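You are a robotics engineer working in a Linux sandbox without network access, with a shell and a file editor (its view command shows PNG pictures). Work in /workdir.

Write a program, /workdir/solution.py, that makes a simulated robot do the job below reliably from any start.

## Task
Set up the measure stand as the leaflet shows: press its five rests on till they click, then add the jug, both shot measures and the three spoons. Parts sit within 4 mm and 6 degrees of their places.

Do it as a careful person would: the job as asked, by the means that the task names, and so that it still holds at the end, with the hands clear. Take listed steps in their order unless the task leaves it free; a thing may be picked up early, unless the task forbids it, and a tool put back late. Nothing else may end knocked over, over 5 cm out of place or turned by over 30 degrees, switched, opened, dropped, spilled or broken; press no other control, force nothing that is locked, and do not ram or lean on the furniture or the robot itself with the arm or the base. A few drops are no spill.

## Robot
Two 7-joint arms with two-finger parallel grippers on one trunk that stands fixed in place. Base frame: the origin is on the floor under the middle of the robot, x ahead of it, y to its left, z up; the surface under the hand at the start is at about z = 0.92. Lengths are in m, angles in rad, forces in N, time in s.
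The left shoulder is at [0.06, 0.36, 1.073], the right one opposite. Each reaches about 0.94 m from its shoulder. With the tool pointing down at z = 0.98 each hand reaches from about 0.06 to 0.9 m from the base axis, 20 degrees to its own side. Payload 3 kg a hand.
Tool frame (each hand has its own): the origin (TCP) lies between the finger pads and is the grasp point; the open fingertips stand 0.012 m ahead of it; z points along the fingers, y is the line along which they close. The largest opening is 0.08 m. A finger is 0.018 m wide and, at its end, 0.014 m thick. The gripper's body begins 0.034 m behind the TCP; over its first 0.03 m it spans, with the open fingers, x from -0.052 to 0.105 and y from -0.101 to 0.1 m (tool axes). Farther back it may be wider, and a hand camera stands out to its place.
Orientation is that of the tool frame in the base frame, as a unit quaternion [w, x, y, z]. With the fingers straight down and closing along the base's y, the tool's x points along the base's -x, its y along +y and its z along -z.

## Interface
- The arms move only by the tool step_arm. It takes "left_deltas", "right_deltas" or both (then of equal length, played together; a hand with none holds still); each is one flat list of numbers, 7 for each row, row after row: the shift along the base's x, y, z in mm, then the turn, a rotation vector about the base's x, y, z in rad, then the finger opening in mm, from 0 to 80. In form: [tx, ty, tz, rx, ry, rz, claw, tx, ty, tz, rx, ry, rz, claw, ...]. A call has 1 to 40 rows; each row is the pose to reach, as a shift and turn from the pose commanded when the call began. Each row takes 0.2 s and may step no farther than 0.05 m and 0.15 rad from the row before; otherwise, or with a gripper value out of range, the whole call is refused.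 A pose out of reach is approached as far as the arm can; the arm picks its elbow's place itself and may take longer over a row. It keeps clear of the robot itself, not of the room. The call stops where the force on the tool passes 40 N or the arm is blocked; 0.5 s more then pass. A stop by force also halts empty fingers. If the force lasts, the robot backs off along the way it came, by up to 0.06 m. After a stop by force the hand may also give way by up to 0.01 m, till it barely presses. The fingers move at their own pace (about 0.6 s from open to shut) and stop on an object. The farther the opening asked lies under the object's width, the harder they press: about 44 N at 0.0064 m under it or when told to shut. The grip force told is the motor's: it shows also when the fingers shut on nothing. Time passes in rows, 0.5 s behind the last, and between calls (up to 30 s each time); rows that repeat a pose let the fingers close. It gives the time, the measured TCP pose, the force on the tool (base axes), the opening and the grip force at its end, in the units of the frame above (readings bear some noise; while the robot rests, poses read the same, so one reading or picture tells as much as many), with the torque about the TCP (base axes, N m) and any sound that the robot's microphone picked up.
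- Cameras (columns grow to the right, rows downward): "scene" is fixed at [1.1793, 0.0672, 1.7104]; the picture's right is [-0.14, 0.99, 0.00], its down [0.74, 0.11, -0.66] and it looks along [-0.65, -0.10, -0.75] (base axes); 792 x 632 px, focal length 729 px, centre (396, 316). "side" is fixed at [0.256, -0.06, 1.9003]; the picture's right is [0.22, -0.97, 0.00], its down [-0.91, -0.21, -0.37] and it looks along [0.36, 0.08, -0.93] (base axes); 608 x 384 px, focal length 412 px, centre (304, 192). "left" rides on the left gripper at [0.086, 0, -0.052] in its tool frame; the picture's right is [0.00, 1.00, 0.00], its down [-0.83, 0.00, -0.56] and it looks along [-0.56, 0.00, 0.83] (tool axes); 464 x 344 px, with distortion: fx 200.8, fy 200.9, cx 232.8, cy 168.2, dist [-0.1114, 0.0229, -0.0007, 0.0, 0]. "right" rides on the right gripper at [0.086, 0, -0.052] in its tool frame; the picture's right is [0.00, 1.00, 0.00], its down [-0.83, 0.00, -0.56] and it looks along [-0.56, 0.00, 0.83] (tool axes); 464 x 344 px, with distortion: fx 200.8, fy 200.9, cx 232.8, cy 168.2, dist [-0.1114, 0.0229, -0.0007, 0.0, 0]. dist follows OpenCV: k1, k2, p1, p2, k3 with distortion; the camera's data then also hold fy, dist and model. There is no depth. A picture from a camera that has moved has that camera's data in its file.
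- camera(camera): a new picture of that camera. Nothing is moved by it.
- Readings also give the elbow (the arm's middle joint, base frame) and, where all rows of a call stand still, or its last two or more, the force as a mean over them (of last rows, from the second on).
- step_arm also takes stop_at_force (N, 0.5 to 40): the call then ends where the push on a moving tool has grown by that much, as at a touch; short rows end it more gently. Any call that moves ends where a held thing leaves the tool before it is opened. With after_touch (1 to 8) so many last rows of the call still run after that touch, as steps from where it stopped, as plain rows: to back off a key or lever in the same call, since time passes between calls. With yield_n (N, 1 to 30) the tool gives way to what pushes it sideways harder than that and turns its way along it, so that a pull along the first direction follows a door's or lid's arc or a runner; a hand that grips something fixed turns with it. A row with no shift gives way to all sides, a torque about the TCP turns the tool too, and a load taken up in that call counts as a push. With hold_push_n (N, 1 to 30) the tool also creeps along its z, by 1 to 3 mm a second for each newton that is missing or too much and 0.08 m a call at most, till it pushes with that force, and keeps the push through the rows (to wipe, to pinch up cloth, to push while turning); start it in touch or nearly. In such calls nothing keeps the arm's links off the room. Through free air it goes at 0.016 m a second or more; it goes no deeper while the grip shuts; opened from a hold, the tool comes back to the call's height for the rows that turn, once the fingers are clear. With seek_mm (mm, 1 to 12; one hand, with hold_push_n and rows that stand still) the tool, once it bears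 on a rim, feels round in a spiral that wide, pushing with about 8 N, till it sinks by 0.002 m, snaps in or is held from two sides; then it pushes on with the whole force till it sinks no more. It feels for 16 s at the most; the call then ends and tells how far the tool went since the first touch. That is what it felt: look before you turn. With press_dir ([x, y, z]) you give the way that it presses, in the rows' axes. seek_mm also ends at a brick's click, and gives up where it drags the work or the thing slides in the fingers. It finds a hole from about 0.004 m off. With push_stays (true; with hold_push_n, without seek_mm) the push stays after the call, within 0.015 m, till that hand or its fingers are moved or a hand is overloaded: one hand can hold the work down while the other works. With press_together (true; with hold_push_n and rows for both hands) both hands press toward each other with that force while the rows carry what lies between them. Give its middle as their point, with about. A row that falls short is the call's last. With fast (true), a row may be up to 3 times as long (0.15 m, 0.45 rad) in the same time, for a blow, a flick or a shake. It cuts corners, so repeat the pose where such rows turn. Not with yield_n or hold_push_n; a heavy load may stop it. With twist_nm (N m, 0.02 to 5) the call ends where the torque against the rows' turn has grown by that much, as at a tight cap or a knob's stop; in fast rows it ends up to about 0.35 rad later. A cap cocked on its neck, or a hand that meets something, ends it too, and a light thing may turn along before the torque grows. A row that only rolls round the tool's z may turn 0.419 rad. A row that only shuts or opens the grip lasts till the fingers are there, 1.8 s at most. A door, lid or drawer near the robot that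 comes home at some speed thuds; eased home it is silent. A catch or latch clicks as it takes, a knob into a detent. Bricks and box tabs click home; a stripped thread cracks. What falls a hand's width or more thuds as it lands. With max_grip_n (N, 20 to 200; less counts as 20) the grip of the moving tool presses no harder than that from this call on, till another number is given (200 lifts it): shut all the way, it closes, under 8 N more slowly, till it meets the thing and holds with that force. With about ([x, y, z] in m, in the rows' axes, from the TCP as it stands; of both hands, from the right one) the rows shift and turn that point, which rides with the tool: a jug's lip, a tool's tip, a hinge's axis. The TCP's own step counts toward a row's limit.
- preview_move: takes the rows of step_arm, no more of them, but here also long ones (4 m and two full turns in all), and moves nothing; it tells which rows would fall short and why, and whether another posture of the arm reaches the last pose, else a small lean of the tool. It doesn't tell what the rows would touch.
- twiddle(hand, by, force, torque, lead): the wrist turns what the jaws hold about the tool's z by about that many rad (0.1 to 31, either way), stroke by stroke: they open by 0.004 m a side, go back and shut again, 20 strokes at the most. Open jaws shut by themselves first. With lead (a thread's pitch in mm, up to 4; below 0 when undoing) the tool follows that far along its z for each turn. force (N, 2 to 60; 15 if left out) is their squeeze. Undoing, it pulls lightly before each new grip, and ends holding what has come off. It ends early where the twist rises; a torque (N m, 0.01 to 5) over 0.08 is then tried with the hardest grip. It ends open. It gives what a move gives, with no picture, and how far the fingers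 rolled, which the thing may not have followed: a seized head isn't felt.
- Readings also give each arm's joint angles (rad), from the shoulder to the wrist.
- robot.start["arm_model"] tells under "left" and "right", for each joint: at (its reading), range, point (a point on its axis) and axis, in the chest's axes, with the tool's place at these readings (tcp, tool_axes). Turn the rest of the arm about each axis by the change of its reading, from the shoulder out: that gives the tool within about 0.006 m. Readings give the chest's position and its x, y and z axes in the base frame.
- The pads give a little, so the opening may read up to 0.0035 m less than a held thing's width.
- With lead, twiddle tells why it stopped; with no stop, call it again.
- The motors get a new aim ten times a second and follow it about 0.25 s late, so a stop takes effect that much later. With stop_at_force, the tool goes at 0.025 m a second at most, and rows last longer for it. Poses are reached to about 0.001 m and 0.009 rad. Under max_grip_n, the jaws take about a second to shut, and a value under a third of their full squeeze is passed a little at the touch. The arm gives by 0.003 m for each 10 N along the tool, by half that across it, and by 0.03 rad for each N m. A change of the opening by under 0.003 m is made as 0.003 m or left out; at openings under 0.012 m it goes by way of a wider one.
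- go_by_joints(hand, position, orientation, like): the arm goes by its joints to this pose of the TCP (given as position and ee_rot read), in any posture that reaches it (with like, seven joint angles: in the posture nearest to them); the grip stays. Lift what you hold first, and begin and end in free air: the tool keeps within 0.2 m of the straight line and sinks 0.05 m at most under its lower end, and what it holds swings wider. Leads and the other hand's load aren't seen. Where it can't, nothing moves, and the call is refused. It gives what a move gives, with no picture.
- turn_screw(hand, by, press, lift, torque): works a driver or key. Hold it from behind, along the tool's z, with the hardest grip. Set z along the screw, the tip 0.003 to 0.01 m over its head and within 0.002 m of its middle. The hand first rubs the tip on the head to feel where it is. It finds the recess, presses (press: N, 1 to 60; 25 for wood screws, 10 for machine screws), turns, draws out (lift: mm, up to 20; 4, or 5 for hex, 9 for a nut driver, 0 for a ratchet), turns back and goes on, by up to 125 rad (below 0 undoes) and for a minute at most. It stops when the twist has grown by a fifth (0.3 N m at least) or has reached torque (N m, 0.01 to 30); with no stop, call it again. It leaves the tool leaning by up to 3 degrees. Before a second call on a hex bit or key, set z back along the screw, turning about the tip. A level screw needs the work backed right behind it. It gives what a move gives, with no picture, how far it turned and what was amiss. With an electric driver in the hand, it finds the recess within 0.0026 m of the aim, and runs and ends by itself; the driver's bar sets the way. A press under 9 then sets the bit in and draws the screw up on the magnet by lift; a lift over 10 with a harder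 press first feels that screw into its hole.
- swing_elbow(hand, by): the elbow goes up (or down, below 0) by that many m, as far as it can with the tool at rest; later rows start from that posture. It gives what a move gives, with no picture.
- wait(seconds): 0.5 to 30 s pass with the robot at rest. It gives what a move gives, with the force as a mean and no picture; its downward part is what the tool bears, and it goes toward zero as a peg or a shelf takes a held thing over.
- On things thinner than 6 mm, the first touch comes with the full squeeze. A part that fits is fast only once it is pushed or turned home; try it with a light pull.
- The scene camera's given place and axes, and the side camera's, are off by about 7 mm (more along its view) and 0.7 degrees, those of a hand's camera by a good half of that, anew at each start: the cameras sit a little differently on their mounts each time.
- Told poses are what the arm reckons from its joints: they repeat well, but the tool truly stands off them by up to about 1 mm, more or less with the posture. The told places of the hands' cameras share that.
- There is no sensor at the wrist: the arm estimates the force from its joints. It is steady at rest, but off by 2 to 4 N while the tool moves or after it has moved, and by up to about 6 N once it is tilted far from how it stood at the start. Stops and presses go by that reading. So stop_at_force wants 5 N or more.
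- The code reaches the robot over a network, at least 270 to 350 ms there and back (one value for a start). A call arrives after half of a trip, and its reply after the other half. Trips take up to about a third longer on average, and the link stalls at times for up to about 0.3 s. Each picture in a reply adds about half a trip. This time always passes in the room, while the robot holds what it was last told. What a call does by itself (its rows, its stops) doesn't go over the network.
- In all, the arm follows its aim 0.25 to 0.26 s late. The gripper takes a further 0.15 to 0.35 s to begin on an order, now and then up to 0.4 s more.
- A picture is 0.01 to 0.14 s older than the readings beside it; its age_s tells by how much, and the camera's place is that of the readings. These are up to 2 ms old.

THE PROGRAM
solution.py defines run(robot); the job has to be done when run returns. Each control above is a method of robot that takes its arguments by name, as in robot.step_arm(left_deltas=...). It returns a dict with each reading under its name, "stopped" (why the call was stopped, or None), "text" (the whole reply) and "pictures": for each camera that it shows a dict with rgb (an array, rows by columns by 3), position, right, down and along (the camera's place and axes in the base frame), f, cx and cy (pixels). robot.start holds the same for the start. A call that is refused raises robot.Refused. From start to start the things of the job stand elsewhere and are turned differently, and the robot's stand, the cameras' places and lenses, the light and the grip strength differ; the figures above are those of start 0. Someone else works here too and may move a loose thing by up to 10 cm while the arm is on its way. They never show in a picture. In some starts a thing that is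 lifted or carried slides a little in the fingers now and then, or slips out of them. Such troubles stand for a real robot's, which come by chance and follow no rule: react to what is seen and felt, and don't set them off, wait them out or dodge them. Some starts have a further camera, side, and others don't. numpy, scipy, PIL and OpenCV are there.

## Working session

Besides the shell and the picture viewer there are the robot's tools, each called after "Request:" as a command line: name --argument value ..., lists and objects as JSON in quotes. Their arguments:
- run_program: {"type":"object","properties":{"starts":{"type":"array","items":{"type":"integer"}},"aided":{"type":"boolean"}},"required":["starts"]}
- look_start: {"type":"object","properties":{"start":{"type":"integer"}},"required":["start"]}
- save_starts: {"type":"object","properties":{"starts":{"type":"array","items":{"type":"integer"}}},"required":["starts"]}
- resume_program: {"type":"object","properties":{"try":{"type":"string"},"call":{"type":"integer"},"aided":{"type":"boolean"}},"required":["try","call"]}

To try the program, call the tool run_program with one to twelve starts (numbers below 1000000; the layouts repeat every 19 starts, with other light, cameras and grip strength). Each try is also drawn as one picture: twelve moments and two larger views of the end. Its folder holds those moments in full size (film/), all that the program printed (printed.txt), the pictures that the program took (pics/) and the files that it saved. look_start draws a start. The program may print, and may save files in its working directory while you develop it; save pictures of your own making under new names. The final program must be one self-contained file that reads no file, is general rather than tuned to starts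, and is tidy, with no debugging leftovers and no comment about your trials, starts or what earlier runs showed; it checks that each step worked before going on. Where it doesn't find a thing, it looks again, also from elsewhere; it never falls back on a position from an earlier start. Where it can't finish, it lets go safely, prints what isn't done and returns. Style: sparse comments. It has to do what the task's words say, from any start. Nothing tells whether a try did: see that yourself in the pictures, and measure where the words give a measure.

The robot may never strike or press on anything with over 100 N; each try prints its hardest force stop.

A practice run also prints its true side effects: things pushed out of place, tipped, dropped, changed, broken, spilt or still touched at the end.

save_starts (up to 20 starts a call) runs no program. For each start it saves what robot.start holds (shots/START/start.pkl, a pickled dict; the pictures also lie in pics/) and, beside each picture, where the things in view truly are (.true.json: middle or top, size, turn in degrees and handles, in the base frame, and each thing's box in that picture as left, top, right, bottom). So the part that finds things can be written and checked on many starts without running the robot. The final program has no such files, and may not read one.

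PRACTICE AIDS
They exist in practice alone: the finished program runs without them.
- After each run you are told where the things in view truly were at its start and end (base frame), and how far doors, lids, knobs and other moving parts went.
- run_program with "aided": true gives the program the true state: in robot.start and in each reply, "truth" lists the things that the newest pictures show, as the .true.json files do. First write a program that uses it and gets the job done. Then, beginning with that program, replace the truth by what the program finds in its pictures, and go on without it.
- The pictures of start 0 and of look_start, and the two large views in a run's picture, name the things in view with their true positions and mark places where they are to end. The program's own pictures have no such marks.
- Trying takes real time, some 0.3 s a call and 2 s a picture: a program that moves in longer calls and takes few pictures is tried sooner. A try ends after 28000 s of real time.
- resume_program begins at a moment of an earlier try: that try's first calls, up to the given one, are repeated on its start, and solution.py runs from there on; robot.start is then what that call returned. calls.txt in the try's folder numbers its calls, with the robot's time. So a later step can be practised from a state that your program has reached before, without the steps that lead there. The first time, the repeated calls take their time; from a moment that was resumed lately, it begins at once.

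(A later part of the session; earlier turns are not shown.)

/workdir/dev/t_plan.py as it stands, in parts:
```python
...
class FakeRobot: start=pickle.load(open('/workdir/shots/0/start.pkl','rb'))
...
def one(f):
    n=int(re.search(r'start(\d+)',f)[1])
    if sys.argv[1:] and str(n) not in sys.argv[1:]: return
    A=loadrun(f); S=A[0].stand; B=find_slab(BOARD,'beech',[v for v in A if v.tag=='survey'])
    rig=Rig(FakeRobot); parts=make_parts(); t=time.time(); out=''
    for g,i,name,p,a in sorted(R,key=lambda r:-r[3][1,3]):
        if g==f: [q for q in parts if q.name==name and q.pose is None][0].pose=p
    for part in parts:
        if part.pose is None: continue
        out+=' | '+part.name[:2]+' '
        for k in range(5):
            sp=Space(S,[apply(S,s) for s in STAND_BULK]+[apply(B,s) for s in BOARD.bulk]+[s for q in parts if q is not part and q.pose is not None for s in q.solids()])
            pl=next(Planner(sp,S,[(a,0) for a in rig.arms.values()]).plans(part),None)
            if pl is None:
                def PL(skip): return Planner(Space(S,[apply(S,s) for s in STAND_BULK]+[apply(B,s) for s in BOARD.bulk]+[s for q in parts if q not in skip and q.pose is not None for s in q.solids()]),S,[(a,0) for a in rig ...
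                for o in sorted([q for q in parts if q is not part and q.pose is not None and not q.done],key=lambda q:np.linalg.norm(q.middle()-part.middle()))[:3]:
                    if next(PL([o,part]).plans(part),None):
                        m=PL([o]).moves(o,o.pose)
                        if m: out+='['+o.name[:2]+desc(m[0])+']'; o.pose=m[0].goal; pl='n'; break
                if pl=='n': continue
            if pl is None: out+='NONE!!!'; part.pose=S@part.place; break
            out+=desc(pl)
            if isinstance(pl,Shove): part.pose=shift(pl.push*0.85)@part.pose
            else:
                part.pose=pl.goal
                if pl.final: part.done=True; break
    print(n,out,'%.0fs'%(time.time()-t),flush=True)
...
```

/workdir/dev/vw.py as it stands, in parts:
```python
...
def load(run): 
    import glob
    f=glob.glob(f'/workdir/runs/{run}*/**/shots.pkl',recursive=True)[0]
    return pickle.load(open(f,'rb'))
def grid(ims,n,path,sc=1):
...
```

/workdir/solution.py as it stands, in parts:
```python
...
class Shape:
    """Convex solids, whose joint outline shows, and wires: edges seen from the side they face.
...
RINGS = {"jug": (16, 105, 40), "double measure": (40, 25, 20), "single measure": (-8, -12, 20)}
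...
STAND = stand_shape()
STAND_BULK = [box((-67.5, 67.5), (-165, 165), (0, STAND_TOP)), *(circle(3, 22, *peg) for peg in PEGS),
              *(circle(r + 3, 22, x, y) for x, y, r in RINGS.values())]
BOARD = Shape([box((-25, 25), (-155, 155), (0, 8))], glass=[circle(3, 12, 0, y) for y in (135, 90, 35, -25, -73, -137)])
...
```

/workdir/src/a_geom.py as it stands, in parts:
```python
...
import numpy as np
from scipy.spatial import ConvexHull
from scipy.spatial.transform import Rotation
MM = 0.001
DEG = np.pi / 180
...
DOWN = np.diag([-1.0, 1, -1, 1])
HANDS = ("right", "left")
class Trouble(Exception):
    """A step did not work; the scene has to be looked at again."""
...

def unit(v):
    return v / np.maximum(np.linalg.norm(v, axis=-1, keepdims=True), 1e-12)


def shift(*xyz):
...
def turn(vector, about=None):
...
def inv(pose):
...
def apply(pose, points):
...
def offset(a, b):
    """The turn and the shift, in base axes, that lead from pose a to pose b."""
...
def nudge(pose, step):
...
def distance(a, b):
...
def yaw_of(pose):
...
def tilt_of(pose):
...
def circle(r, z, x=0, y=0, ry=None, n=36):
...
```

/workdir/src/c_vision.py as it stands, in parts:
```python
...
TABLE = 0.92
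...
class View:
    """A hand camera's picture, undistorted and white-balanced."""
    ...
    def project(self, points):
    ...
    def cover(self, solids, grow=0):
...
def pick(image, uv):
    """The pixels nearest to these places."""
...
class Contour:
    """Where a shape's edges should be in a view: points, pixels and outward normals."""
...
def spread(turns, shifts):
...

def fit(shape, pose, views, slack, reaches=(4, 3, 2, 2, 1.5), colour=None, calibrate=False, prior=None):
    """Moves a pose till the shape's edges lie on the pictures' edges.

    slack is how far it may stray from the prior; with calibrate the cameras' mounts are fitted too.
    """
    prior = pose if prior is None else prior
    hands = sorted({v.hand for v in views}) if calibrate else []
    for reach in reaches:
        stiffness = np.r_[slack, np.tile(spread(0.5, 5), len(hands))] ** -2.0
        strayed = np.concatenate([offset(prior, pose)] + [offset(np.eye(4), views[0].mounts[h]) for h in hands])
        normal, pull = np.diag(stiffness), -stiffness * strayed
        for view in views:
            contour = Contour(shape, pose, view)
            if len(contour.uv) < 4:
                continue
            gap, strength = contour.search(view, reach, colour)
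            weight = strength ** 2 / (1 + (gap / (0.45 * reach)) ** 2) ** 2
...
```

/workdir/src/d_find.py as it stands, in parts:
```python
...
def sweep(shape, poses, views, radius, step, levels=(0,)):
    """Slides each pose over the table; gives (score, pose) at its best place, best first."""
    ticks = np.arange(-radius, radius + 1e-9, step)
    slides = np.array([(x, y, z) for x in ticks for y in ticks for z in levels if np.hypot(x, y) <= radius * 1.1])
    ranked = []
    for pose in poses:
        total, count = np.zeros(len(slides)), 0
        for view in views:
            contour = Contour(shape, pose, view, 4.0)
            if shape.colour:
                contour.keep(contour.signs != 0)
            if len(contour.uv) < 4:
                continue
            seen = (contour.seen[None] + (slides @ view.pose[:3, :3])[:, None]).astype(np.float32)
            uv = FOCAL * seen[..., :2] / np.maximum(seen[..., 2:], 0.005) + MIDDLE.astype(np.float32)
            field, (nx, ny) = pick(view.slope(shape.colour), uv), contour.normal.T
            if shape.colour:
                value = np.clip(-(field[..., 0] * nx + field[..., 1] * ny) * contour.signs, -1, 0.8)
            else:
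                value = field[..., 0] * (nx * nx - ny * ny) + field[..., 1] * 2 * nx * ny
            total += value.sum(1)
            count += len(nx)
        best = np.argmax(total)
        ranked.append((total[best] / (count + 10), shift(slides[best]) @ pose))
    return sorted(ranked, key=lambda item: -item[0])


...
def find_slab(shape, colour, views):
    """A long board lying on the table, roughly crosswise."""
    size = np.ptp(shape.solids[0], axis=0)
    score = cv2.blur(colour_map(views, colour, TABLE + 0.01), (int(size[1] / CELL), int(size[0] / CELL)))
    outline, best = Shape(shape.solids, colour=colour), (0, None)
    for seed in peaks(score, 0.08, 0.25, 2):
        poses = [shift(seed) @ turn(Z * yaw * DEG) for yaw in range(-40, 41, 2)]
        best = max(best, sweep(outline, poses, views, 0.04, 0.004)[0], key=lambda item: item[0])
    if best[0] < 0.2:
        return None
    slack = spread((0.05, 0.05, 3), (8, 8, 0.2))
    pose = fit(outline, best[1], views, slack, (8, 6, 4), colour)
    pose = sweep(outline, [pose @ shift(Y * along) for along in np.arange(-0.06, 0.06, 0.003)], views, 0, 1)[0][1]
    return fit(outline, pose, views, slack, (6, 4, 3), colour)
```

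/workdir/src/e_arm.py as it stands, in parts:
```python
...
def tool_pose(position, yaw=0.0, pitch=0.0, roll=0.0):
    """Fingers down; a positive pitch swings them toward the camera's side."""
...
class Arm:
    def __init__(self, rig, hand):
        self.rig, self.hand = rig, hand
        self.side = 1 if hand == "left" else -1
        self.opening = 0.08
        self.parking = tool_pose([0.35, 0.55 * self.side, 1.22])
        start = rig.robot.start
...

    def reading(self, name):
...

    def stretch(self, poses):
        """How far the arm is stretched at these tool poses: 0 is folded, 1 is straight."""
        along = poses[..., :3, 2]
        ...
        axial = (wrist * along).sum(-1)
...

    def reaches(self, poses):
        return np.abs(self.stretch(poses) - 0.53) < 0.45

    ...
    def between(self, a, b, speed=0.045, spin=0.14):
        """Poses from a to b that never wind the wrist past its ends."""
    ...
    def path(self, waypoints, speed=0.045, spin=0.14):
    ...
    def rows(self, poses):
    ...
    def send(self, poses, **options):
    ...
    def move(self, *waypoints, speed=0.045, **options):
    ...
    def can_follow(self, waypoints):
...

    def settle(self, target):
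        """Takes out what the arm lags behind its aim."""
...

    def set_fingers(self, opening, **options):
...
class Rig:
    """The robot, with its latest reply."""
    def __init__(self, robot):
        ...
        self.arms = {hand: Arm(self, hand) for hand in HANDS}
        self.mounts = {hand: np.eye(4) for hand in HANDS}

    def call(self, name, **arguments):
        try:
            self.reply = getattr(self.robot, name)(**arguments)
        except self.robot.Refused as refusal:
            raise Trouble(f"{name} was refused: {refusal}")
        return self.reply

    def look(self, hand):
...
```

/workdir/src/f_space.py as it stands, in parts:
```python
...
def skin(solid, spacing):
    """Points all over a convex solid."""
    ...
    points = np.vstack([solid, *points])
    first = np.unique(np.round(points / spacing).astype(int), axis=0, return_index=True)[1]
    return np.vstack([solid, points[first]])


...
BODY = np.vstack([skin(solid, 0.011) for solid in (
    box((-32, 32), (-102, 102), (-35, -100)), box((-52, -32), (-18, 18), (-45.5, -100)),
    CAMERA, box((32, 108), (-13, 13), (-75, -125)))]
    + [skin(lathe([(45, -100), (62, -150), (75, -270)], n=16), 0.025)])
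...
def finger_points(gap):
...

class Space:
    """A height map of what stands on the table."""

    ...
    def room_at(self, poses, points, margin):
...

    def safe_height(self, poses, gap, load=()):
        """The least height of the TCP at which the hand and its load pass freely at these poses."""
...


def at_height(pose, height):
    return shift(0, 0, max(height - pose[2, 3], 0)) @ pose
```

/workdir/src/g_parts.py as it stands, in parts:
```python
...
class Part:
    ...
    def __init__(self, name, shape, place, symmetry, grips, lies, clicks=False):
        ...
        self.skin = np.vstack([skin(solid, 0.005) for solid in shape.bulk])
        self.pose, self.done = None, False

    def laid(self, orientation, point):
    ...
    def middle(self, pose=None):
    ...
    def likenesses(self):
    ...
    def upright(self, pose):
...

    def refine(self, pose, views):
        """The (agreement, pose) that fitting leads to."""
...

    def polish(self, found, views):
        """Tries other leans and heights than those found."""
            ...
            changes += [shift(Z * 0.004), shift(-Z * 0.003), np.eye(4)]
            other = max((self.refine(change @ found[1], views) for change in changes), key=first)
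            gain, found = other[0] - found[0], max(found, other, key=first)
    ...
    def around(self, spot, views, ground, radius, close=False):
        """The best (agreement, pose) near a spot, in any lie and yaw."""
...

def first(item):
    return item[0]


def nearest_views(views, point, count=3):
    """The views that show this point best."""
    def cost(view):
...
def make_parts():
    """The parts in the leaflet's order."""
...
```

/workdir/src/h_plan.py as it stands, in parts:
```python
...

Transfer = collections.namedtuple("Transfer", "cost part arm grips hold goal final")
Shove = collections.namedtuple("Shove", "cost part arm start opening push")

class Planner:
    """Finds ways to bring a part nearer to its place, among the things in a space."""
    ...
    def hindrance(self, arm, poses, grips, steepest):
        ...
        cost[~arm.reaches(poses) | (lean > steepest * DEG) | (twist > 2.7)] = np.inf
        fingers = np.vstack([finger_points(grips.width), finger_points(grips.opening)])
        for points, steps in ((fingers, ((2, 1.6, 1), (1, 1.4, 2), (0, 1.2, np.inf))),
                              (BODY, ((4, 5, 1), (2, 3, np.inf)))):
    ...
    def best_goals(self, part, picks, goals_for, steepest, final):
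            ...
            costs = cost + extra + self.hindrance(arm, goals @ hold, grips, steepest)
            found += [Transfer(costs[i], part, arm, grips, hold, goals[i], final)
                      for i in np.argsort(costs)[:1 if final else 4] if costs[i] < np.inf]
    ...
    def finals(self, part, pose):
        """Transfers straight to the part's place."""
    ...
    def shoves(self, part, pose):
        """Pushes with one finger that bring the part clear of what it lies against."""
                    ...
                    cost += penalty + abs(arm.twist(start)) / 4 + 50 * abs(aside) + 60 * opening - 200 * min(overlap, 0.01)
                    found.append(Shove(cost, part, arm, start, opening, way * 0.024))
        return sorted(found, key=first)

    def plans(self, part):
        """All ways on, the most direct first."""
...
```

```bash
cd /workdir && python - <<'EOF'
p='src/e_arm.py'; s=open(p).read()
a=s.index('    def stretch(self'); b=s.index('    def reaches(self')
s=s[:a]+'''    def wrist(self, poses):
        """Where the forearm ends at these tool poses."""
        along = poses[..., :3, 2]
        flange = poses[..., :3, 3] - 0.207 * along
        back = self.shoulder - flange
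        return flange + 0.088 * unit(back - (back * along).sum(-1, keepdims=True) * along)

    def stretch(self, poses):
        """How far the arm is stretched at these tool poses: 0 is folded, 1 is straight."""
        return (np.linalg.norm(self.wrist(poses) - self.shoulder, axis=-1) - 0.22) / (0.719 - 0.22)

'''+s[b:]
s=s.replace('''        self.opening = 0.08
        self.parking''','''        self.opening, self.shunned = 0.08, []
        self.parking''')
s=s.replace('''    def settle(self, target):''','''    def touch(self, target, force):
        """Goes gently toward a pose; gives how far short of it something stopped the tool."""
        self.move(target, speed=0.005, stop_at_force=force)
        return distance(self.pose, target)[0]

    def settle(self, target):''')
s=s.replace('''        self.mounts = {hand: np.eye(4) for hand in HANDS}

''','''        self.mounts = {hand: np.eye(4) for hand in HANDS}
        self.clicked = False

''')
s=s.replace('''            raise Trouble(f"{name} was refused: {refusal}")
''','''            raise Trouble(f"{name} was refused: {refusal}")
        self.clicked |= any(word in str(self.reply.get("heard")) for word in ("snap", "click"))
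''')
open(p,'w').write(s)

p='src/f_space.py'; s=open(p).read()
a=s.index('    def safe_height(self'); b=s.index('def at_height')
s=s[:a]+'''    def safe_height(self, poses, load=None):
        """The least heights of the TCP at which the hand, open or with its load, passes freely."""
        poses = np.asarray(poses)
        room = np.minimum(self.room_at(poses, BODY, 7) - 0.016,
                          self.room_at(poses, FINGER_SWEEP if load is None else load, 5) - 0.01)
        return poses[..., 2, 3] - room

    def above(self, pose, rise=0.0, load=None):
        """The first free pose straight over this one."""
        return at_height(shift(Z * rise) @ pose, self.safe_height(pose, load))

    def route(self, arm, start, goal, load=None):
        """Poses that lead up, across and down, no higher than need be."""
        ways = []
        for corner in (goal, shift((start - goal)[:3, 3]) @ goal, shift((goal - start)[:3, 3]) @ start):
            way = [start, *arm.between(start, corner, 0.03), *arm.between(corner, goal, 0.03)]
            heights = maximum_filter1d(self.safe_height(way, load), 3)
            if load is None and distance(start, goal)[0] > 0.12:
                heights = np.maximum(heights, TABLE + 0.135)
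            heights = np.minimum(np.maximum.accumulate(heights), np.maximum.accumulate(heights[::-1])[::-1])
            way = [at_height(pose, height) for pose, height in zip(way, heights)]
            ways.append((heights.max() + 0.015 * bool(ways) + (not arm.reaches(np.array(way)).all()), way))
        return min(ways, key=first)[1]


'''+s[b:]
s=s.replace('''class Space:''','''FINGER_SWEEP = np.vstack([finger_points(gap) for gap in (0, 0.04, 0.08)])


class Space:''')
open(p,'w').write(s)

p='src/a_geom.py'; s=open(p).read()
s=s.replace('from scipy.spatial import ConvexHull','from scipy.ndimage import maximum_filter1d\nfrom scipy.spatial import ConvexHull')
s=s.replace('''def unit(v):''','''def first(item):
    return item[0]


def unit(v):''')
open(p,'w').write(s)
p='src/g_parts.py'; s=open(p).read()
s=s.replace('''def first(item):
    return item[0]


''','')
s=s.replace('''        self.pose, self.done = None, False
''','''        self.pose, self.last_seen, self.seen_by, self.done = None, None, None, False
''')
s=s.replace('''    def refine(self, pose, views):''','''    def astray(self, stand):
        """How far the part is from its place: (distance, angle)."""
        places = [stand @ self.place @ likeness for likeness in self.likenesses()]
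        place = min(places, key=lambda pose: distance(pose, self.pose)[1])
        angle = distance(place, self.pose)[1] if self.symmetry else tilt_of(inv(place) @ self.pose)
        return np.linalg.norm(self.middle() - self.middle(place)), angle

    def refine(self, pose, views):''')
open(p,'w').write(s)
p='src/f_space.py'; s=open(p).read()
s=s.replace('''    first = np.unique(np.round(points / spacing).astype(int), axis=0, return_index=True)[1]
    return np.vstack([solid, points[first]])''','''    thinned = np.unique(np.round(points / spacing).astype(int), axis=0, return_index=True)[1]
    return np.vstack([solid, points[thinned]])''')
open(p,'w').write(s)
p='src/d_find.py'; s=open(p).read()
s=s.replace('key=lambda item: item[0])','key=first)')
s+='''
def fit_stand(views):
    """Finds the stand in one hand's views, and with it how that hand's camera sits on its mount."""
    guesses = [pose for pose in (find_slab(STAND, "walnut", [view]) for view in views) if pose is not None]
    stand = nudge(guesses[0], np.median([offset(guesses[0], guess) for guess in guesses], 0))
    prior, slack = shift(Z * (TABLE - stand[2, 3])) @ stand, spread((0.05, 0.05, 3), (10, 10, 0.7))
    for shape, colour, reaches in ((Shape(STAND.solids), "walnut", (16, 12, 8, 6, 4)), (Shape(STAND.solids), "dark", (4, 3)),
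                                   (STAND, "dark", (4, 3, 2, 2, 1.5, 1.5))):
        stand = fit(shape, stand, views, slack, reaches, colour, True, prior)
    return stand

'''
open(p,'w').write(s)

p='src/h_plan.py'; s=open(p).read()
s=s.replace('''        fingers = np.vstack([finger_points(grips.width), finger_points(grips.opening)])
''','''        cost[self.space.room(arm.wrist(poses)[:, None], 25) < 0.075] = np.inf
        failures = sum((np.linalg.norm((poses - bad)[:, :3, 3], axis=1) < 0.012)
                       & (np.linalg.norm((poses - bad)[:, :3, :3], axis=(1, 2)) < 0.3) for bad in arm.shunned)
        cost += np.where(failures < 3, 1.5 * failures, np.inf)
        fingers = np.vstack([finger_points(grips.width), finger_points(grips.opening)])
''')
s=s.replace('''Transfer = collections.namedtuple("Transfer", "cost part arm grips hold goal final")
Shove = collections.namedtuple("Shove", "cost part arm start opening push")''','''Transfer = collections.namedtuple("Transfer", "cost part arm hold opening width goal final")
Shove = collections.namedtuple("Shove", "cost part arm hold opening push")''')
s=s.replace('Transfer(costs[i], part, arm, grips, hold, goals[i], final)','Transfer(costs[i], part, arm, hold, grips.opening, grips.width, goals[i], final)')
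s=s.replace('Shove(cost, part, arm, start, opening, way * 0.024)','Shove(cost, part, arm, inv(pose) @ start, opening, way * 0.024)')
a=s.index('    def plans(self')
s=s[:a]+'''    def plan(self, part):
        """The most direct way on, or None."""
        pose = part.pose
        onward = self.finals if part.upright(pose) else self.stand_ups
        for plan in onward(part, pose)[:8]:
            if plan.final or self.finals(part, plan.goal):
                return plan
        moves = self.moves(part, pose)[:12]
        for plan in moves:
            if onward(part, plan.goal):
                return plan
        return next(iter(moves or self.shoves(part, pose)), None)


'''
open(p,'w').write(s)
p='dev/t_plan.py'; s=open(p).read()
s=s.replace("next(Planner(sp,S,[(a,0) for a in rig.arms.values()]).plans(part),None)","Planner(sp,S,[(a,0) for a in rig.arms.values()]).plan(part)").replace("next(PL([o,part]).plans(part),None)","PL([o,part]).plan(part)")
open(p,'w').write(s)
EOF
cat > src/i_bench.py <<'EOF'
# ---------------------------------------------------------------- looking

CLOSE_SIGHTS = np.array([(0.04, 0.045, 0.075), (0.04, -0.045, 0.075), (-0.03, 0, 0.075)])
STAND_SIGHTS = [tool_pose((-0.07, 0, 0.15), yaw) for yaw in (-1.3, 0, 1.3)] + [
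    tool_pose((-0.03, 0.07, 0.11), 0, -0.35), tool_pose((-0.03, -0.05, 0.12), 0, 0, -0.3)]


class Bench:
    """What is known of the counter, and the moves and looks that keep it up to date."""

    def __init__(self, robot):
        self.rig = Rig(robot)
        self.arms = list(self.rig.arms.values())
        self.parts = make_parts()
        self.anchor = self.stand = self.board = None

    def furniture(self, stand=STAND_BULK, board=BOARD.bulk):
        placed = ((self.stand, stand), (self.board, board))
        return [apply(pose, solid) for pose, solids in placed if pose is not None for solid in solids]

    def ground(self):
        return Space(self.anchor, self.furniture(STAND_BULK[:1], BOARD.solids))

    def space(self, *without):
        parts = [part for part in self.parts if part not in without and part.pose is not None]
        return Space(self.anchor, self.furniture() + [solid for part in parts for solid in part.solids()])

    def travel(self, arm, goal, space, opening=0.08, load=None):
        way = space.route(arm, arm.pose, goal, load)
        stopped = distance(arm.pose, way[0])[0] > 2 * MM and arm.move(way[0], speed=0.025)["stopped"]
        if not stopped:
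            arm.opening = opening
            stopped = arm.move(*way[1:], way[-1], goal)["stopped"]
        if stopped or distance(arm.pose, goal)[0] > 0.01:
            raise Trouble(stopped or f"the {arm.hand} arm fell short")

    def park(self, arm):
        if distance(arm.pose, arm.parking)[0] < 0.03:
            return
        if self.anchor is None:
            arm.move(arm.parking)
        else:
            self.travel(arm, arm.parking, self.space())

    def make_way(self, arm):
        self.park(next(other for other in self.arms if other is not arm))

    def views_from(self, arm, poses):
        self.make_way(arm)
        space, views = self.space(), []
        for pose in poses:
            try:
                self.travel(arm, space.above(pose), space)
            except Trouble as trouble:
                print(f"On the way to a viewpoint: {trouble}")
            views.append(self.rig.look(arm.hand))
        return views

    def vantage(self, arm, point, sights, lean=0.0):
        """Tool poses at these offsets from a point, leant as far as the arm's reach asks; or None."""
        space, bearing = self.space(), np.arctan2(*(point - arm.shoulder)[1::-1])
        for yaw, pitch in ((0, lean), (0, 0), (bearing, -0.2), (bearing, -0.4), (bearing, -0.6), (bearing, 0.3)):
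            poses = [space.above(shift(point) @ turn(Z * yaw) @ turn(Y * pitch) @ shift(sight) @ DOWN) for sight in sights]
            if arm.reaches(np.array(poses)).all():
                return poses
        return None

    def nearest_arm(self, point):
        return min(self.arms, key=lambda arm: np.linalg.norm(point - arm.shoulder + Y * 0.05))

    def find_stand(self, arm):
        self.make_way(arm)
        for x, y in ((0.55, 0.08 * arm.side), (0.55, -0.1 * arm.side), (0.45, 0), (0.6, 0.2 * arm.side)):
            overview = tool_pose([x, y, 1.18], 0, 0.1)
            if self.anchor is None:
                arm.move(overview)
                views = [self.rig.look(arm.hand)]
            else:
                views = self.views_from(arm, [overview])
            rough = find_slab(STAND, "walnut", views)
            if rough is None:
                continue
            settled = self.anchor is not None
            self.stand, self.anchor = rough, self.anchor if settled else rough
            poses = [rough @ shift(Y * 0.03 * arm.side) @ sight for sight in STAND_SIGHTS]
            for pose in poses:
                while arm.stretch(pose) > 0.93:
                    pose[:2, 3] += 0.01 * unit(arm.shoulder - pose[:3, 3])[:2]
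            views += self.views_from(arm, poses)
            self.stand = fit_stand(views)
            if agreement(STAND, self.stand, views, self.hidden_by(self.parts)) > 0.5:
                self.anchor = self.anchor if settled else self.stand
                return
            self.rig.mounts[arm.hand] = np.eye(4)
            self.anchor = self.anchor if settled else None
        raise Trouble("the stand is not to be seen")

    @staticmethod
    def hidden_by(parts):
        solids = [solid for part in parts if part.pose is not None for solid in part.solids()]
        return lambda view: view.cover([s for s in solids if apply(inv(view.pose), s)[:, 2].min() > 0.01], 2)

    def follow_stand(self, views):
        """Refits the stand, which slides easily; tells whether it is still there."""
        hidden = self.hidden_by(self.parts)
        stand = fit(STAND, self.stand, views, spread((0.15, 0.15, 0.7), (2, 2, 0.7)), (7, 5, 3, 2, 1.5, 1.5), "dark",
                    hidden=hidden)
        if agreement(STAND, stand, views, hidden) < 0.35:
            return False
        change, self.stand = stand @ inv(self.stand), stand
        for part in self.parts:
            if part.done:
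                part.pose = change @ part.pose
        return True

    def follow_board(self, views):
        if self.board is not None:
            outline, hidden = Shape(BOARD.solids, colour="beech"), self.hidden_by(self.parts)
            board = fit(outline, self.board, views, spread((0.05, 0.05, 1), (2, 2, 0.2)), (6, 4, 3), "beech", hidden=hidden)
            if agreement(outline, board, views, hidden) > 0.35:
                self.board = board

    def survey(self, spots):
        """Views of these spots from high up."""
        views = []
        for arm in sorted(self.arms, key=lambda arm: -distance(arm.pose, arm.parking)[0]):
            poses = [self.vantage(arm, spot, [(0.02, 0, 0.19)], 0.15) for spot in spots if self.nearest_arm(spot) is arm]
            poses, tour = [pose[0] for pose in poses if pose], [arm.pose]
            while poses:
                tour.append(poses.pop(int(np.argmin([distance(tour[-1], pose)[0] for pose in poses]))))
            if tour[1:]:
                views += self.views_from(arm, tour[1:])
        return views

    def overlaps(self, part, pose):
        """Whether a part at this pose would lie in something else."""
        return np.mean(self.space(part).room(apply(pose, part.skin)[:, None], 0) < -4 * MM) > 0.35

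    def search(self, views, sure):
        """Gives missing parts the poses that fit the views best; those under sure get a close look."""
        ground, sightings = self.ground(), {}
        missing = [part for part in self.parts if part.pose is None]
        for part in missing:
            if part.name not in sightings:
                sightings[part.name] = part.sightings(views, ground)
        ranked = [(score + part.distinctness, score, part, pose) for part in missing for score, pose in sightings[part.name]]
        for _, score, part, pose in sorted(ranked, key=first, reverse=True):
            if part.pose is None and score > 0.25 and not self.overlaps(part, pose):
                part.pose = pose
                if score < sure:
                    self.examine(part, self.nearest_arm(part.middle()), neighbours=False)

    def spots(self, rows, start=-0.29):
        return [apply(self.anchor, [x, y, 0]) for x in rows for y in np.arange(start, 0.64, 0.14)]

    def take_stock(self):
        views = self.survey(self.spots((-0.19, 0.03)))
        self.board = find_slab(BOARD, "beech", views)
        self.search(views, 0.45)

    def find_missing(self):
        """Looks round where things were last seen, then over the whole counter."""
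        for part in self.parts:
            if part.pose is None and part.last_seen is not None:
                self.search(self.survey(list(part.last_seen + circle(65, 0, n=4))), 1)
                part.last_seen = None
        if any(part.pose is None for part in self.parts):
            self.search(self.survey(self.spots((-0.33, -0.17, 0), np.random.uniform(-0.5, -0.36))), 1)

    def lose(self, part):
        part.last_seen = np.array([*part.middle()[:2], TABLE])
        part.pose, part.seen_by, part.done = None, None, False

    def examine(self, part, arm, neighbours=True):
        """Looks at a part from close by; it counts as missing if it is not there."""
        scale = np.clip(part.shape.radius / 0.045, 1, 1.6) if part.shape.radius > 0.06 else 1.1
        sights = CLOSE_SIGHTS * scale + np.array([-0.086, 0, 0.052]) * (scale - 1)
        poses = self.vantage(arm, part.middle(), sights)
        if poses is None:
            return self.lose(part)
        views = self.views_from(arm, poses)
        found = part.refine(part.pose, views)
        if found[0] < 0.75 or part.clicks:
            found = max(found, part.around(apply(part.pose, part.shape.pivot), views, self.ground(), 0.012, True), key=first)
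        if found[0] < part.least:
            return self.lose(part)
        part.pose, part.seen_by = found[1], arm
        if np.abs(apply(inv(self.stand), part.middle())[:2] / (0.1, 0.2)).max() < 1:
            self.follow_stand(views)
        elif part.clicks:
            self.follow_board(views)
        if neighbours:
            self.follow_neighbours(part, views)

    def follow_neighbours(self, part, views):
        for other in self.parts:
            if other is part or other.pose is None or other.done:
                continue
            hidden = self.hidden_by([p for p in self.parts if p is not other])
            showing = [view for view in views if other.shows_in(view, hidden(view))]
            if len(showing) > 1:
                score, pose = other.refine(other.pose, showing)
                if score > other.least and other.seen_by is None:
                    other.pose = pose
                elif score < 0.15:
                    self.lose(other)


EOF
cat > src/j_job.py <<'EOF'
# ---------------------------------------------------------------- handling

class Job(Bench):
    def planner(self, part, *without):
        """The arm that has just looked at the part is preferred."""
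        arms = [(arm, 1.5 * (part.seen_by not in (None, arm))) for arm in self.arms]
        return Planner(self.space(part, *without), self.stand, arms)

    def choose(self, part):
        """The next step for a part, or for a neighbour that is in its way."""
        plan = self.planner(part).plan(part)
        loose = [other for other in self.parts if other is not part and other.pose is not None and not other.done]
        loose.sort(key=lambda other: np.linalg.norm(other.middle() - part.middle()))
        for others in [[other] for other in loose[:3]] + [loose[:3]]:
            if plan is None and self.planner(part, *others).plan(part):
                plans = [move for other in others for move in self.planner(other).moves(other, other.pose)[:1]]
                plan = next(iter(plans), None)
        if plan is None:
            part.seen_by = None
            for arm in self.arms:
                arm.shunned.clear()
            raise Trouble("there is no room to take hold of it")
        return plan

    def check_reach(self, plan):
        part, arm = plan.part, plan.arm
        grasp = part.pose @ plan.hold
        space = self.space()
        way = space.route(arm, arm.pose, space.above(grasp, 0.035))
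        legs = [[*way[:-1:4], way[-1], grasp]]
        if isinstance(plan, Transfer):
            space, load, seat = self.space(part), part.load(plan.hold, plan.width), plan.goal @ plan.hold
            way = space.route(arm, grasp, space.above(seat, 0.012, load), load)
            legs.append([*legs[0], *way[:-1:4], way[-1], seat])
        for leg in legs:
            if not arm.can_follow(leg):
                arm.shunned += [leg[-1]] * 3
                raise Trouble(f"the {arm.hand} arm cannot go that way")

    def approach(self, plan):
        """Brings the open fingers down round the part, if it is still where it was seen."""
        part, arm = plan.part, plan.arm
        grasp, space = part.pose @ plan.hold, self.space()
        hover = space.above(grasp, 0.035)
        part.seen_by = None
        self.travel(arm, hover, space, plan.opening)
        if not part.still_there(self.rig.look(arm.hand)):
            raise Trouble("it is not where it was")
        arm.settle(hover)
        arm.touch(shift(Z * 0.008) @ grasp, 8)
        if distance(arm.pose, grasp)[0] < 0.011:
            arm.settle(shift(Z * 0.008) @ grasp)
            if arm.touch(grasp, 8) < 2.5 * MM:
                return arm.settle(grasp)
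        arm.shunned.append(grasp)
        arm.move(hover, speed=0.02)
        raise Trouble("the fingers met something on the way down")

    def withdraw(self, arm, opening):
        arm.set_fingers(opening)
        arm.move(self.space().above(arm.pose, 0.02), speed=0.015)

    def shove(self, plan):
        self.approach(plan)
        plan.arm.touch(shift(plan.push) @ plan.arm.pose, 8)
        plan.part.pose = shift(plan.push - 4 * MM * unit(plan.push)) @ plan.part.pose
        plan.arm.move(shift(-2 * MM * unit(plan.push)) @ plan.arm.pose)
        self.withdraw(plan.arm, plan.opening)

    def transfer(self, plan):
        part, arm = plan.part, plan.arm
        self.approach(plan)
        origin = part.pose
        arm.set_fingers(0)
        if not self.holds(plan):
            arm.shunned.append(arm.pose)
            self.withdraw(arm, plan.opening)
            raise Trouble("the fingers missed it")
        try:
            self.deliver(plan)
        except Trouble:
            self.put_back(plan, origin)
            raise
        finally:
            self.withdraw(arm, plan.opening)

    @staticmethod
    def holds(plan):
        return max(plan.width - 4 * MM, 0.8 * MM) < plan.arm.gap < plan.width + 4 * MM

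    def carry(self, plan, goal):
        """Brings the held part over a goal; gives the hold that the camera then shows, and the view."""
        part, arm = plan.part, plan.arm
        space, load = self.space(part), part.load(plan.hold, plan.width)
        try:
            self.travel(arm, space.above(goal @ plan.hold, 0.012, load), space, 0, load)
        finally:
            part.pose = arm.pose @ inv(plan.hold)
        if not self.holds(plan):
            raise Trouble("it slipped out of the fingers")
        view = self.rig.look(arm.hand)
        part.pose = part.in_hand(view)
        return inv(part.pose) @ view.tool, view

    def deliver(self, plan):
        part, arm, goal = plan.part, plan.arm, plan.goal
        hold, view = self.carry(plan, goal)
        if plan.final:
            place = inv(self.stand) @ goal
            if not self.follow_stand([view]):
                self.stand_lost = True
                raise Trouble("the stand is not where it was")
            goal = self.stand @ place
        seat = goal @ hold
        over = at_height(seat, arm.pose[2, 3])
        arm.move(over)
        arm.settle(over)
        if plan.final and part.clicks:
            self.press(arm, seat)
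            part.done = True
        else:
            self.set_down(arm, seat, plan.final and part.name in RINGS)
        part.pose = goal

    def press(self, arm, seat):
        self.rig.clicked = False
        for _ in range(2):
            arm.send([arm.pose] * 10, hold_push_n=30, seek_mm=4, press_dir=[0, 0, -1])
            if not self.rig.clicked and arm.pose[2, 3] < seat[2, 3] + 4 * MM:
                arm.touch(shift(-Z * 0.013) @ arm.pose, 36)
            if self.rig.clicked:
                return
            over = shift(Z * 0.014) @ seat
            arm.move(at_height(arm.pose, over[2, 3]), over)
            arm.settle(over)
        raise Trouble("it did not click")

    def set_down(self, arm, seat, into_ring=False):
        short = arm.touch(shift(-Z * 1.5 * MM) @ seat, 6)
        if into_ring and short > 5 * MM:
            arm.send([arm.pose] * 10, hold_push_n=8, seek_mm=4, press_dir=[0, 0, -1])

    def put_back(self, plan, origin):
        """Sets a part that is still held down where it came from, or else where it is."""
        part, arm = plan.part, plan.arm
        try:
            if self.holds(plan):
                self.set_down(arm, origin @ self.carry(plan, origin)[0])
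                part.pose = origin
                return
        except Trouble:
            if self.holds(plan):
                arm.touch(shift(Z * (TABLE - apply(part.pose, part.skin)[:, 2].min())) @ arm.pose, 6)
        part.pose = shift(Z * (TABLE - apply(part.pose, part.skin)[:, 2].min())) @ part.pose

    def in_place(self, part):
        gone, turned = part.astray(self.stand)
        return gone < 2.8 * MM and turned < 4.5 * DEG

    def advance(self, part):
        """Does the next thing that the part needs."""
        if self.stand_lost:
            self.find_stand(self.nearest_arm(self.stand[:3, 3]))
            self.stand_lost = False
        elif part.pose is None or any(other.pose is None and other.last_seen is not None for other in self.parts):
            self.find_missing()
        elif part.seen_by is None:
            plan = self.planner(part).plan(part)
            self.examine(part, plan.arm if plan else self.nearest_arm(part.middle()))
        elif not part.clicks and self.in_place(part):
            part.done = True
        else:
            plan = self.choose(part)
            if plan.part.seen_by is not plan.arm:
                return self.examine(plan.part, plan.arm)
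            self.make_way(plan.arm)
            self.check_reach(plan)
            if isinstance(plan, Shove):
                return self.shove(plan)
            self.transfer(plan)
            if plan.final and not part.done:
                self.examine(part, plan.arm)

    def bring(self, part):
        for arm in self.arms:
            arm.shunned.clear()
        for _ in range(40):
            if part.done:
                return
            try:
                self.advance(part)
            except Trouble as trouble:
                print(f"The {part.name}: {trouble}")
        raise Trouble(f"the {part.name} would not go in its place")

    def work(self):
        self.stand_lost = False
        for arm in self.arms:
            self.find_stand(arm)
        self.take_stock()
        for part in self.parts:
            self.bring(part)


def run(robot):
    job = Job(robot)
    try:
        job.work()
    except Trouble as trouble:
        print(f"Stopped: {trouble}")
    for arm in job.arms:
        try:
            job.park(arm)
        except Trouble as trouble:
            print(f"While clearing the {arm.hand} hand: {trouble}")
    left = [part.name for part in job.parts if not part.done]
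    print("Not done: " + ", ".join(left) if left else "The stand is set up.")
EOF
python - <<'EOF'
p='/workdir/src/g_parts.py'; s=open(p).read()
s=s.replace('''        self.pose, self.last_seen''','''        self.least = 0.42 if shape.colour == "glitter" else 0.5
        self.distinctness = 2 * shape.radius + 0.2 * bool(shape.colour)
        self.pose, self.last_seen''')
s=s.replace('''    def polish(self, found, views):''','''    def shows_in(self, view, hidden):
        uv = view.project(apply(self.pose, self.skin[::7]))
        return np.linalg.norm(view.pose[:3, 3] - self.middle()) < 0.25 and pick(view.clear & ~hidden, uv).mean() > 0.8

    def still_there(self, view):
        pose = fit(self.shape, self.pose, [view], spread((0.3, 0.3, 3), (3, 3, 0.3)), (6, 4, 3, 2, 1.5))
        return agreement(self.shape, pose, [view]) > 0.3 and np.linalg.norm(self.middle(pose) - self.middle()) < 3 * MM

    def in_hand(self, view):
        """The pose of the held part, which may have slid in the fingers."""
        return self.pose

    def load(self, hold, width):
        """The held part and the fingers, as points in the tool frame."""
        return np.vstack([apply(inv(hold), self.skin), finger_points(width)])

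    def polish(self, found, views):''')
open(p,'w').write(s)
p='/workdir/src/c_vision.py'; s=open(p).read()
s=s.replace('calibrate=False, prior=None):','calibrate=False, prior=None, hidden=None):')
s=s.replace('''    for reach in reaches:
        stiffness''','''    masks = [hidden and hidden(view) for view in views]
    for reach in reaches:
        stiffness''')
s=s.replace('''        for view in views:
            contour = Contour(shape, pose, view)
            if len(contour.uv) < 4:
                continue
            gap, strength = contour.search(view, reach, colour)''','''        for view, mask in zip(views, masks):
            contour = Contour(shape, pose, view, hidden=mask)
            if len(contour.uv) < 4:
                continue
            gap, strength = contour.search(view, reach, colour)''')
open(p,'w').write(s)
EOF
cat > dev/dbg.py <<'EOF'

import pickle as _pk, time as _time, functools as _ft, traceback as _tb
_SHOTS=[]; _J=[None]; _TAG=['']; _T0=_time.time()
_TN={'fork rest':'brass fork rest','handle rest':'notched handle rest','small cup':'small spoon cup','large cup':'large spoon cup','tablespoon':'measuring tablespoon','teaspoon':'measuring teaspoon','bar spoon':'bar spoon','single measure':'single shot measure','double measure':'double shot measure','jug':'measuring jug'}
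_LOG=open('log.txt','w')
def L(*a):
    print('%4.0f'%_J[0].rig.reply['time'],*a,file=_LOG,flush=True)
_print=print
def print(*a,**k):
    _print(*a,**k)
    if not k: _print('!!!!',*a,file=_LOG,flush=True)
def ps(T): return 'None' if T is None else '(%.1f %.1f %.1f y%.1f t%.1f)'%(*(T[:3,3]*1000),yaw_of(T)/DEG,tilt_of(T)/DEG)
def rel(T): return None if T is None else inv(_J[0].stand)@T
_cam=[None]
def _look(self,hand):
    arm=self.arms[hand]; r=self.robot.camera(camera=hand); picture=r['pictures'][hand]; _cam[0]=r.get('truth')
    v=View(picture,hand,arm.pose,arm.gap,self.mounts); v.idx=len(_SHOTS); J=_J[0]
    d=dict(picture); d['rgb']=cv2.imencode('.png',np.ascontiguousarray(d['rgb']))[1]
    _SHOTS.append(dict(d,hand=hand,tcp=v.tool[:3,3].copy(),R=v.tool[:3,:3].copy(),gap=v.gap,mounts={k:m.copy() for k,m in self.mounts.items()},tag=_TAG[0],truth=_cam[0],stand=J.stand,board=J.board,anchor=J.anchor,parts=[(p.pose,p.done) for p in J.parts]))
    return v
Rig.look=_look
def terr(part):
    if not _cam[0] or part.pose is None: return ''
    c=[t for t in _cam[0] if t['name']==_TN[part.name]]
    if not c: return 'notruth'
    t=min(c,key=lambda t:np.linalg.norm(part.middle()-t['centre']))
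    return 'err%s ty%s tt%s'%(np.round((part.middle()-t['centre'])*1000).astype(int).tolist(),t['yaw'],t['tilt'])
def _wrap(cls,name,before=None,after=None,tag=False):
    f=getattr(cls,name)
    @_ft.wraps(f)
    def g(self,*a,**k):
        old=_TAG[0]
        if tag: _TAG[0]=name+(':'+(a[0].part.name if hasattr(a[0],'part') else a[0].name) if a and (hasattr(a[0],'part') or hasattr(a[0],'name')) else '')
        c=before(self,*a,**k) if before else None
        try: r=f(self,*a,**k)
        finally: _TAG[0]=old
        if after: after(self,r,c,*a,**k)
        return r
    setattr(cls,name,g)
_ji=Job.__init__
def _jinit(self,robot): _ji(self,robot); _J[0]=self
Job.__init__=_jinit
def _call(self,r,c,name,**k):
    hand='left' if 'left_deltas' in k else 'right'; a=self.arms[hand]
    if r.get('stopped') or r.get('heard') or 'seek_mm' in k:
        L('    .',hand[0],{x:y for x,y in k.items() if 'deltas' not in x and x!='press_dir'},ps(rel(a.pose@DOWN)),'F',r[hand+'_force'],(r['stopped'] or '').split(': ',1)[-1][:70],r.get('heard') or '',[v for x,v in r.items() if 'went' in x] or '')
_wrap(Rig,'call',None,_call)
_wrap(Bench,'find_stand',None,lambda s,r,c,arm:L('stand',arm.hand,ps(s.stand)),True)
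_wrap(Bench,'take_stock',None,None,True)
_wrap(Bench,'find_missing',lambda s:L('MISSING',[p.name for p in s.parts if p.pose is None]),None,True)
_wrap(Bench,'search',None,lambda s,r,c,*a:L('search #%d'%len(_SHOTS),'board',ps(rel(s.board)),' '.join(p.name[:2]+ps(rel(p.pose)) for p in s.parts if not p.done)))
_SC=[]
_ag=agreement
def agreement(shape,pose,views,hidden=None):
    a=_ag(shape,pose,views,hidden); _SC.append((shape,a)); return a
def _best(shape): return max([a for s,a in _SC if s is shape] or [-1])
def _exa(s,r,c,part,arm,**k):
    L('examine',part.name,arm.hand[0],'#%d'%len(_SHOTS),'%.2f'%_best(part.shape),ps(rel(part.pose)),terr(part),'astray %.1f %.1f'%(part.astray(s.stand)[0]*1000,part.astray(s.stand)[1]/DEG) if part.pose is not None and part.astray(s.stand)[0]<.03 else '')
_wrap(Bench,'examine',lambda *a,**k:_SC.clear(),_exa,True)
_wrap(Bench,'lose',lambda s,p:L('LOSE',p.name,'%.2f'%_best(p.shape)))
_wrap(Bench,'follow_stand',lambda s,v:(s.stand,_SC.__len__()),lambda s,r,c,v:L('  stand #%d'%len(_SHOTS),r,'%.2f'%_SC[-1][1],ps(inv(c[0])@s.stand)))
def _pl(s,plan):
    g=plan.part.pose@plan.hold
    if isinstance(plan,Shove): L('SHOVE',plan.part.name,plan.arm.hand[0],ps(rel(g@DOWN)),np.round(plan.push*1000)); return
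    L('FINAL' if plan.final else 'MOVE',plan.part.name,plan.arm.hand[0],'c%.1f'%plan.cost,ps(rel(g@DOWN)),'->',ps(rel(plan.goal@plan.hold@DOWN)),'w%.0f/%.0f'%(plan.width*1000,plan.opening*1000))
_wrap(Job,'transfer',_pl,None,True); _wrap(Job,'shove',_pl,None,True)
_wrap(Job,'approach',None,None,True); _wrap(Job,'carry',None,None,True)
_wrap(Part,'still_there',None,lambda p,r,c,v:L('  hover #%d'%len(_SHOTS),bool(r),'%.2f'%_SC[-1][1]) if not r or _SC[-1][1]<0.5 else None)
_wrap(Part,'in_hand',lambda p,v:(p.pose,_ag(p.shape,p.pose,[v])),lambda p,r,c,v:L('  held #%d'%len(_SHOTS),'gap %.1f'%(v.gap*1000),'%.2f'%c[1],terr(p),'slid '+str(np.round(offset(inv(v.tool)@c[0],inv(v.tool)@r)/([DEG]*3+[MM]*3),1)) if r is not c[0] else ''))
_wrap(Job,'set_down',None,lambda s,r,c,arm,seat,*a:L('  down',np.round((arm.pose-seat)[:3,3]*1000,1),'F',arm.reading('force')))
_wrap(Job,'press',None,lambda s,r,c,arm,seat,*a:L('  pressed',np.round((arm.pose-seat)[:3,3]*1000,1)))
_cf=Arm.can_follow
def _canf(self,w):
    r=_cf(self,w)
    if not r:
        try: L('  PREVIEW',self.hand,ps(rel(w[-1]@DOWN)),len(self.path(w,0.2,0.6)),[l for l in self.rig.robot.preview_move(**self.rows(self.path(w,0.2,0.6)))['text'].split('\n') if not l.startswith(('left_','right_','chest','time'))])
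        except Exception as e: L('  PREVIEW refused',e)
    return r
Arm.can_follow=_canf
_run=run
def run(robot):
    try: _run(robot)
    except Exception: print(_tb.format_exc()[-900:])
    finally:
        L('end real %.0f cpu %.0f pics %d'%(_time.time()-_T0,_time.process_time(),len(_SHOTS))); _pk.dump(_SHOTS,open('shots.pkl','wb'))
EOF
cat > dev/exp.sh <<'EOF'
#!/bin/bash
cd /workdir; ./build.sh; cat dev/dbg.py $1 >> solution.py
EOF
python - <<'EOF'
p='/workdir/dev/vw.py'; s=open(p).read()
s=s.replace("    return pickle.load(open(f,'rb'))","    return dec(pickle.load(open(f,'rb')))\ndef dec(S):\n    for s in S:\n        if s['rgb'].ndim<3: s['rgb']=cv2.imdecode(s['rgb'],1)\n    return S")
open(p,'w').write(s)
EOF
export OMP_NUM_THREADS=1; dev/exp.sh; python -c "import solution" && python dev/t_plan.py | cut -c1-330; df -h /workdir | tail -1
```

```text
23  | fo Mr(0.2 l0>0)Ul(3.7 l31>55)Fl(0.8 l4>0) | fo SHOVEl(1.1)Ur(5.7 l31>55)Fr(0.6 l3>0) | ha Ul(4.6 l28>57)Fr(0.7 l4>0) | sm Fr(0.3 l1>0) | la Fr(0.5 l0>0) | ta Ml(3.2 l1>0)Fr(6.7 l17>17) | te Fr(1.5 l3>6) | ba Fr(1.2 l1>0) | si Fl(1.7 l11>11) | do Fr(1.7 l11>11) | ju Fl(1.3 l6>6) 4s
33  | fo Mr(2.4 l21>20)Ur(5.2 l31>55)Fl(0.5 l4>0) | fo Ml(5.1 l35>36)Ur(3.7 l30>55)Fl(0.8 l4>0) | ha Ul(3.6 l13>57)Fl(0.8 l3>0) | sm Fr(1.5 l25>0) | la Fr(1.2 l18>0) | ta Fl(5.7 l16>19) | te Fl(1.8 l3>11) | ba Fr(2.1 l1>0) | si Ml(3.6 l34>34)Fl(0.5 l0>0) | do Fl(0.4 l0>0) | ju Fl(1.4 l6>6) 4s
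19  | fo Fr(0.6 l0>0) | fo Fr(0.5 l0>0) | ha Ur(6.4 l23>63)Fr(0.5 l3>0) | sm Fr(0.3 l1>0) | la Fr(0.3 l1>0) | ta Fr(5.9 l16>19) | te Fr(1.4 l3>5) | ba Fr(1.9 l7>8) | si Fl(3.2 l23>24) | do Fr(0.8 l0>0) | ju Fl(1.6 l6>6) 1s
20  | fo Ml(4.5 l26>25)Ul(5.6 l30>55)Fr(3.6 l21>19) | fo Mr(0.9 l0>0)Ul(4.5 l31>55)Fr(0.7 l3>0) | ha Mr(8.1 l11>10)Ur(4.2 l27>58)Fl(0.7 l4>0) | sm Fr(0.4 l1>0) | la Fr(0.5 l1>0) | ta Fl(6.8 l16>19) | te Fr(1.4 l3>6) | ba Fr(5.4 l1>0) | si Fl(0.5 l0>0) | do Fl(0.4 l0>0) | ju Fl(1.5 l7>6) 5s
21  | fo Ml(2.0 l20>19)Ur(3.8 l30>54)Fl(0.8 l3>0) | fo Fr(0.7 l0>0) | ha Ur(4.1 l27>57)Fr(1.0 l3>0) | sm Fr(1.5 l27>0) | la Fr(0.7 l1>0) | ta Ml(0.5 l0>0)Fr(6.6 l15>19) | te Fl(4.3 l21>11) | ba Fr(2.2 l1>0) | si Fl(1.1 l0>0) | do Fl(1.7 l12>11) | ju Fl(1.2 l6>6) 3s
24  | fo Fl(1.7 l0>0) | fo SHOVEl(1.9)Ml(1.9 l8>10)Ur(3.6 l31>55)Fr(0.7 l4>0) | ha Ul(4.1 l4>63)Fr(0.5 l4>0) | sm Fr(0.4 l1>0) | la Fr(0.5 l0>0) | ta Fl(6.1 l16>19) | te Fl(1.6 l3>6) | ba Fr(2.8 l6>7) | si Ml(7.4 l41>41)Fr(0.5 l0>0) | do Fl(0.3 l0>0) | ju Fl(1.3 l6>6) 3s
25  | fo Fl(0.6 l0>0) | fo Ml(2.7 l27>25)Ul(4.0 l30>55)Fr(0.6 l4>0) | ha Fr(1.1 l0>0) | sm Fr(0.4 l0>0) | la Fr(1.0 l0>0) | ta Fl(7.2 l25>17) | te Fl(4.6 l8>14) | ba Fl(2.6 l6>8) | si Fl(0.5 l0>0) | do Fl(1.2 l0>0) | ju Fl(1.4 l6>6) 3s
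27  | fo Fl(1.6 l10>10) | fo Ur(4.4 l31>54)Fr(0.8 l3>0) | ha Ul(4.5 l19>63)Fr(1.5 l3>0) | sm Fr(0.3 l0>0) | la Fr(1.0 l0>0) | ta Fl(7.2 l20>15) | te Fl(3.3 l10>0) | ba Fl(1.8 l6>7) | si Fl(0.5 l1>0) | do Fl(1.2 l0>0) | ju Fl(1.1 l6>6) 2s
30  | fo SHOVEl(1.2)Ml(1.1 l0>0)Ur(3.7 l31>54)Fr(0.6 l3>0) | fo SHOVEr(6.1)Ul(9.0 l30>55)Fr(0.7 l4>0) | ha Fr(0.5 l0>0) | sm Fr(0.4 l1>0) | la Fr(0.5 l1>0) | ta Ml(0.3 l0>0)Fr(7.5 l17>17) | te Fr(4.6 l8>14) | ba Fr(1.2 l1>0) | si Fl(2.5 l11>11) | do Fr(1.2 l0>0) | ju Fl(1.4 l6>6) 5s
31  | fo Fl(0.7 l0>0) | fo [haMr(1.0 l0>0)]SHOVEr(2.4)Mr(3.2 l0>0)Ur(4.4 l30>54)Fr(0.8 l3>0) | ha Fr(0.3 l0>0) | sm Fr(0.4 l1>0) | la Fr(1.3 l0>0) | ta Fr(6.9 l15>19) | te Fr(1.8 l2>11) | ba Fr(1.8 l6>8) | si Fl(0.7 l0>0) | do Fr(0.7 l0>0) | ju Fl(1.5 l6>6) 5s
34  | fo Fr(0.7 l0>0) | fo Fr(0.6 l0>0) | ha Mr(3.5 l24>12)Ul(4.6 l18>68)Fr(0.5 l4>0) | sm Fr(0.3 l1>0) | la Fr(0.5 l1>0) | ta Fr(5.9 l17>19) | te Fr(1.5 l3>6) | ba Fr(2.8 l6>7) | si Fl(2.8 l0>0) | do Fr(0.4 l0>0) | ju Fl(1.6 l6>6) 2s
36  | fo [doMr(0.1 l0>0)]SHOVEl(1.0)Mr(1.4 l0>0)Ul(4.6 l31>54)Fl(0.7 l3>0) | fo Mr(2.2 l0>0)Ur(5.5 l31>55)Fr(0.5 l4>0) | ha Ur(4.6 l22>63)Fr(1.5 l10>10) | sm Fr(0.3 l0>0) | la Fr(0.5 l1>0) | ta Fr(6.5 l18>17) | te Fr(1.4 l4>6) | ba Fl(1.9 l1>0) | si Fl(0.6 l0>0) | do Fr(0.4 l0>0) | ju Fl(1.6 l6>6) 14s
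/dev/vda        252G  2.2G   80G   3% /
```

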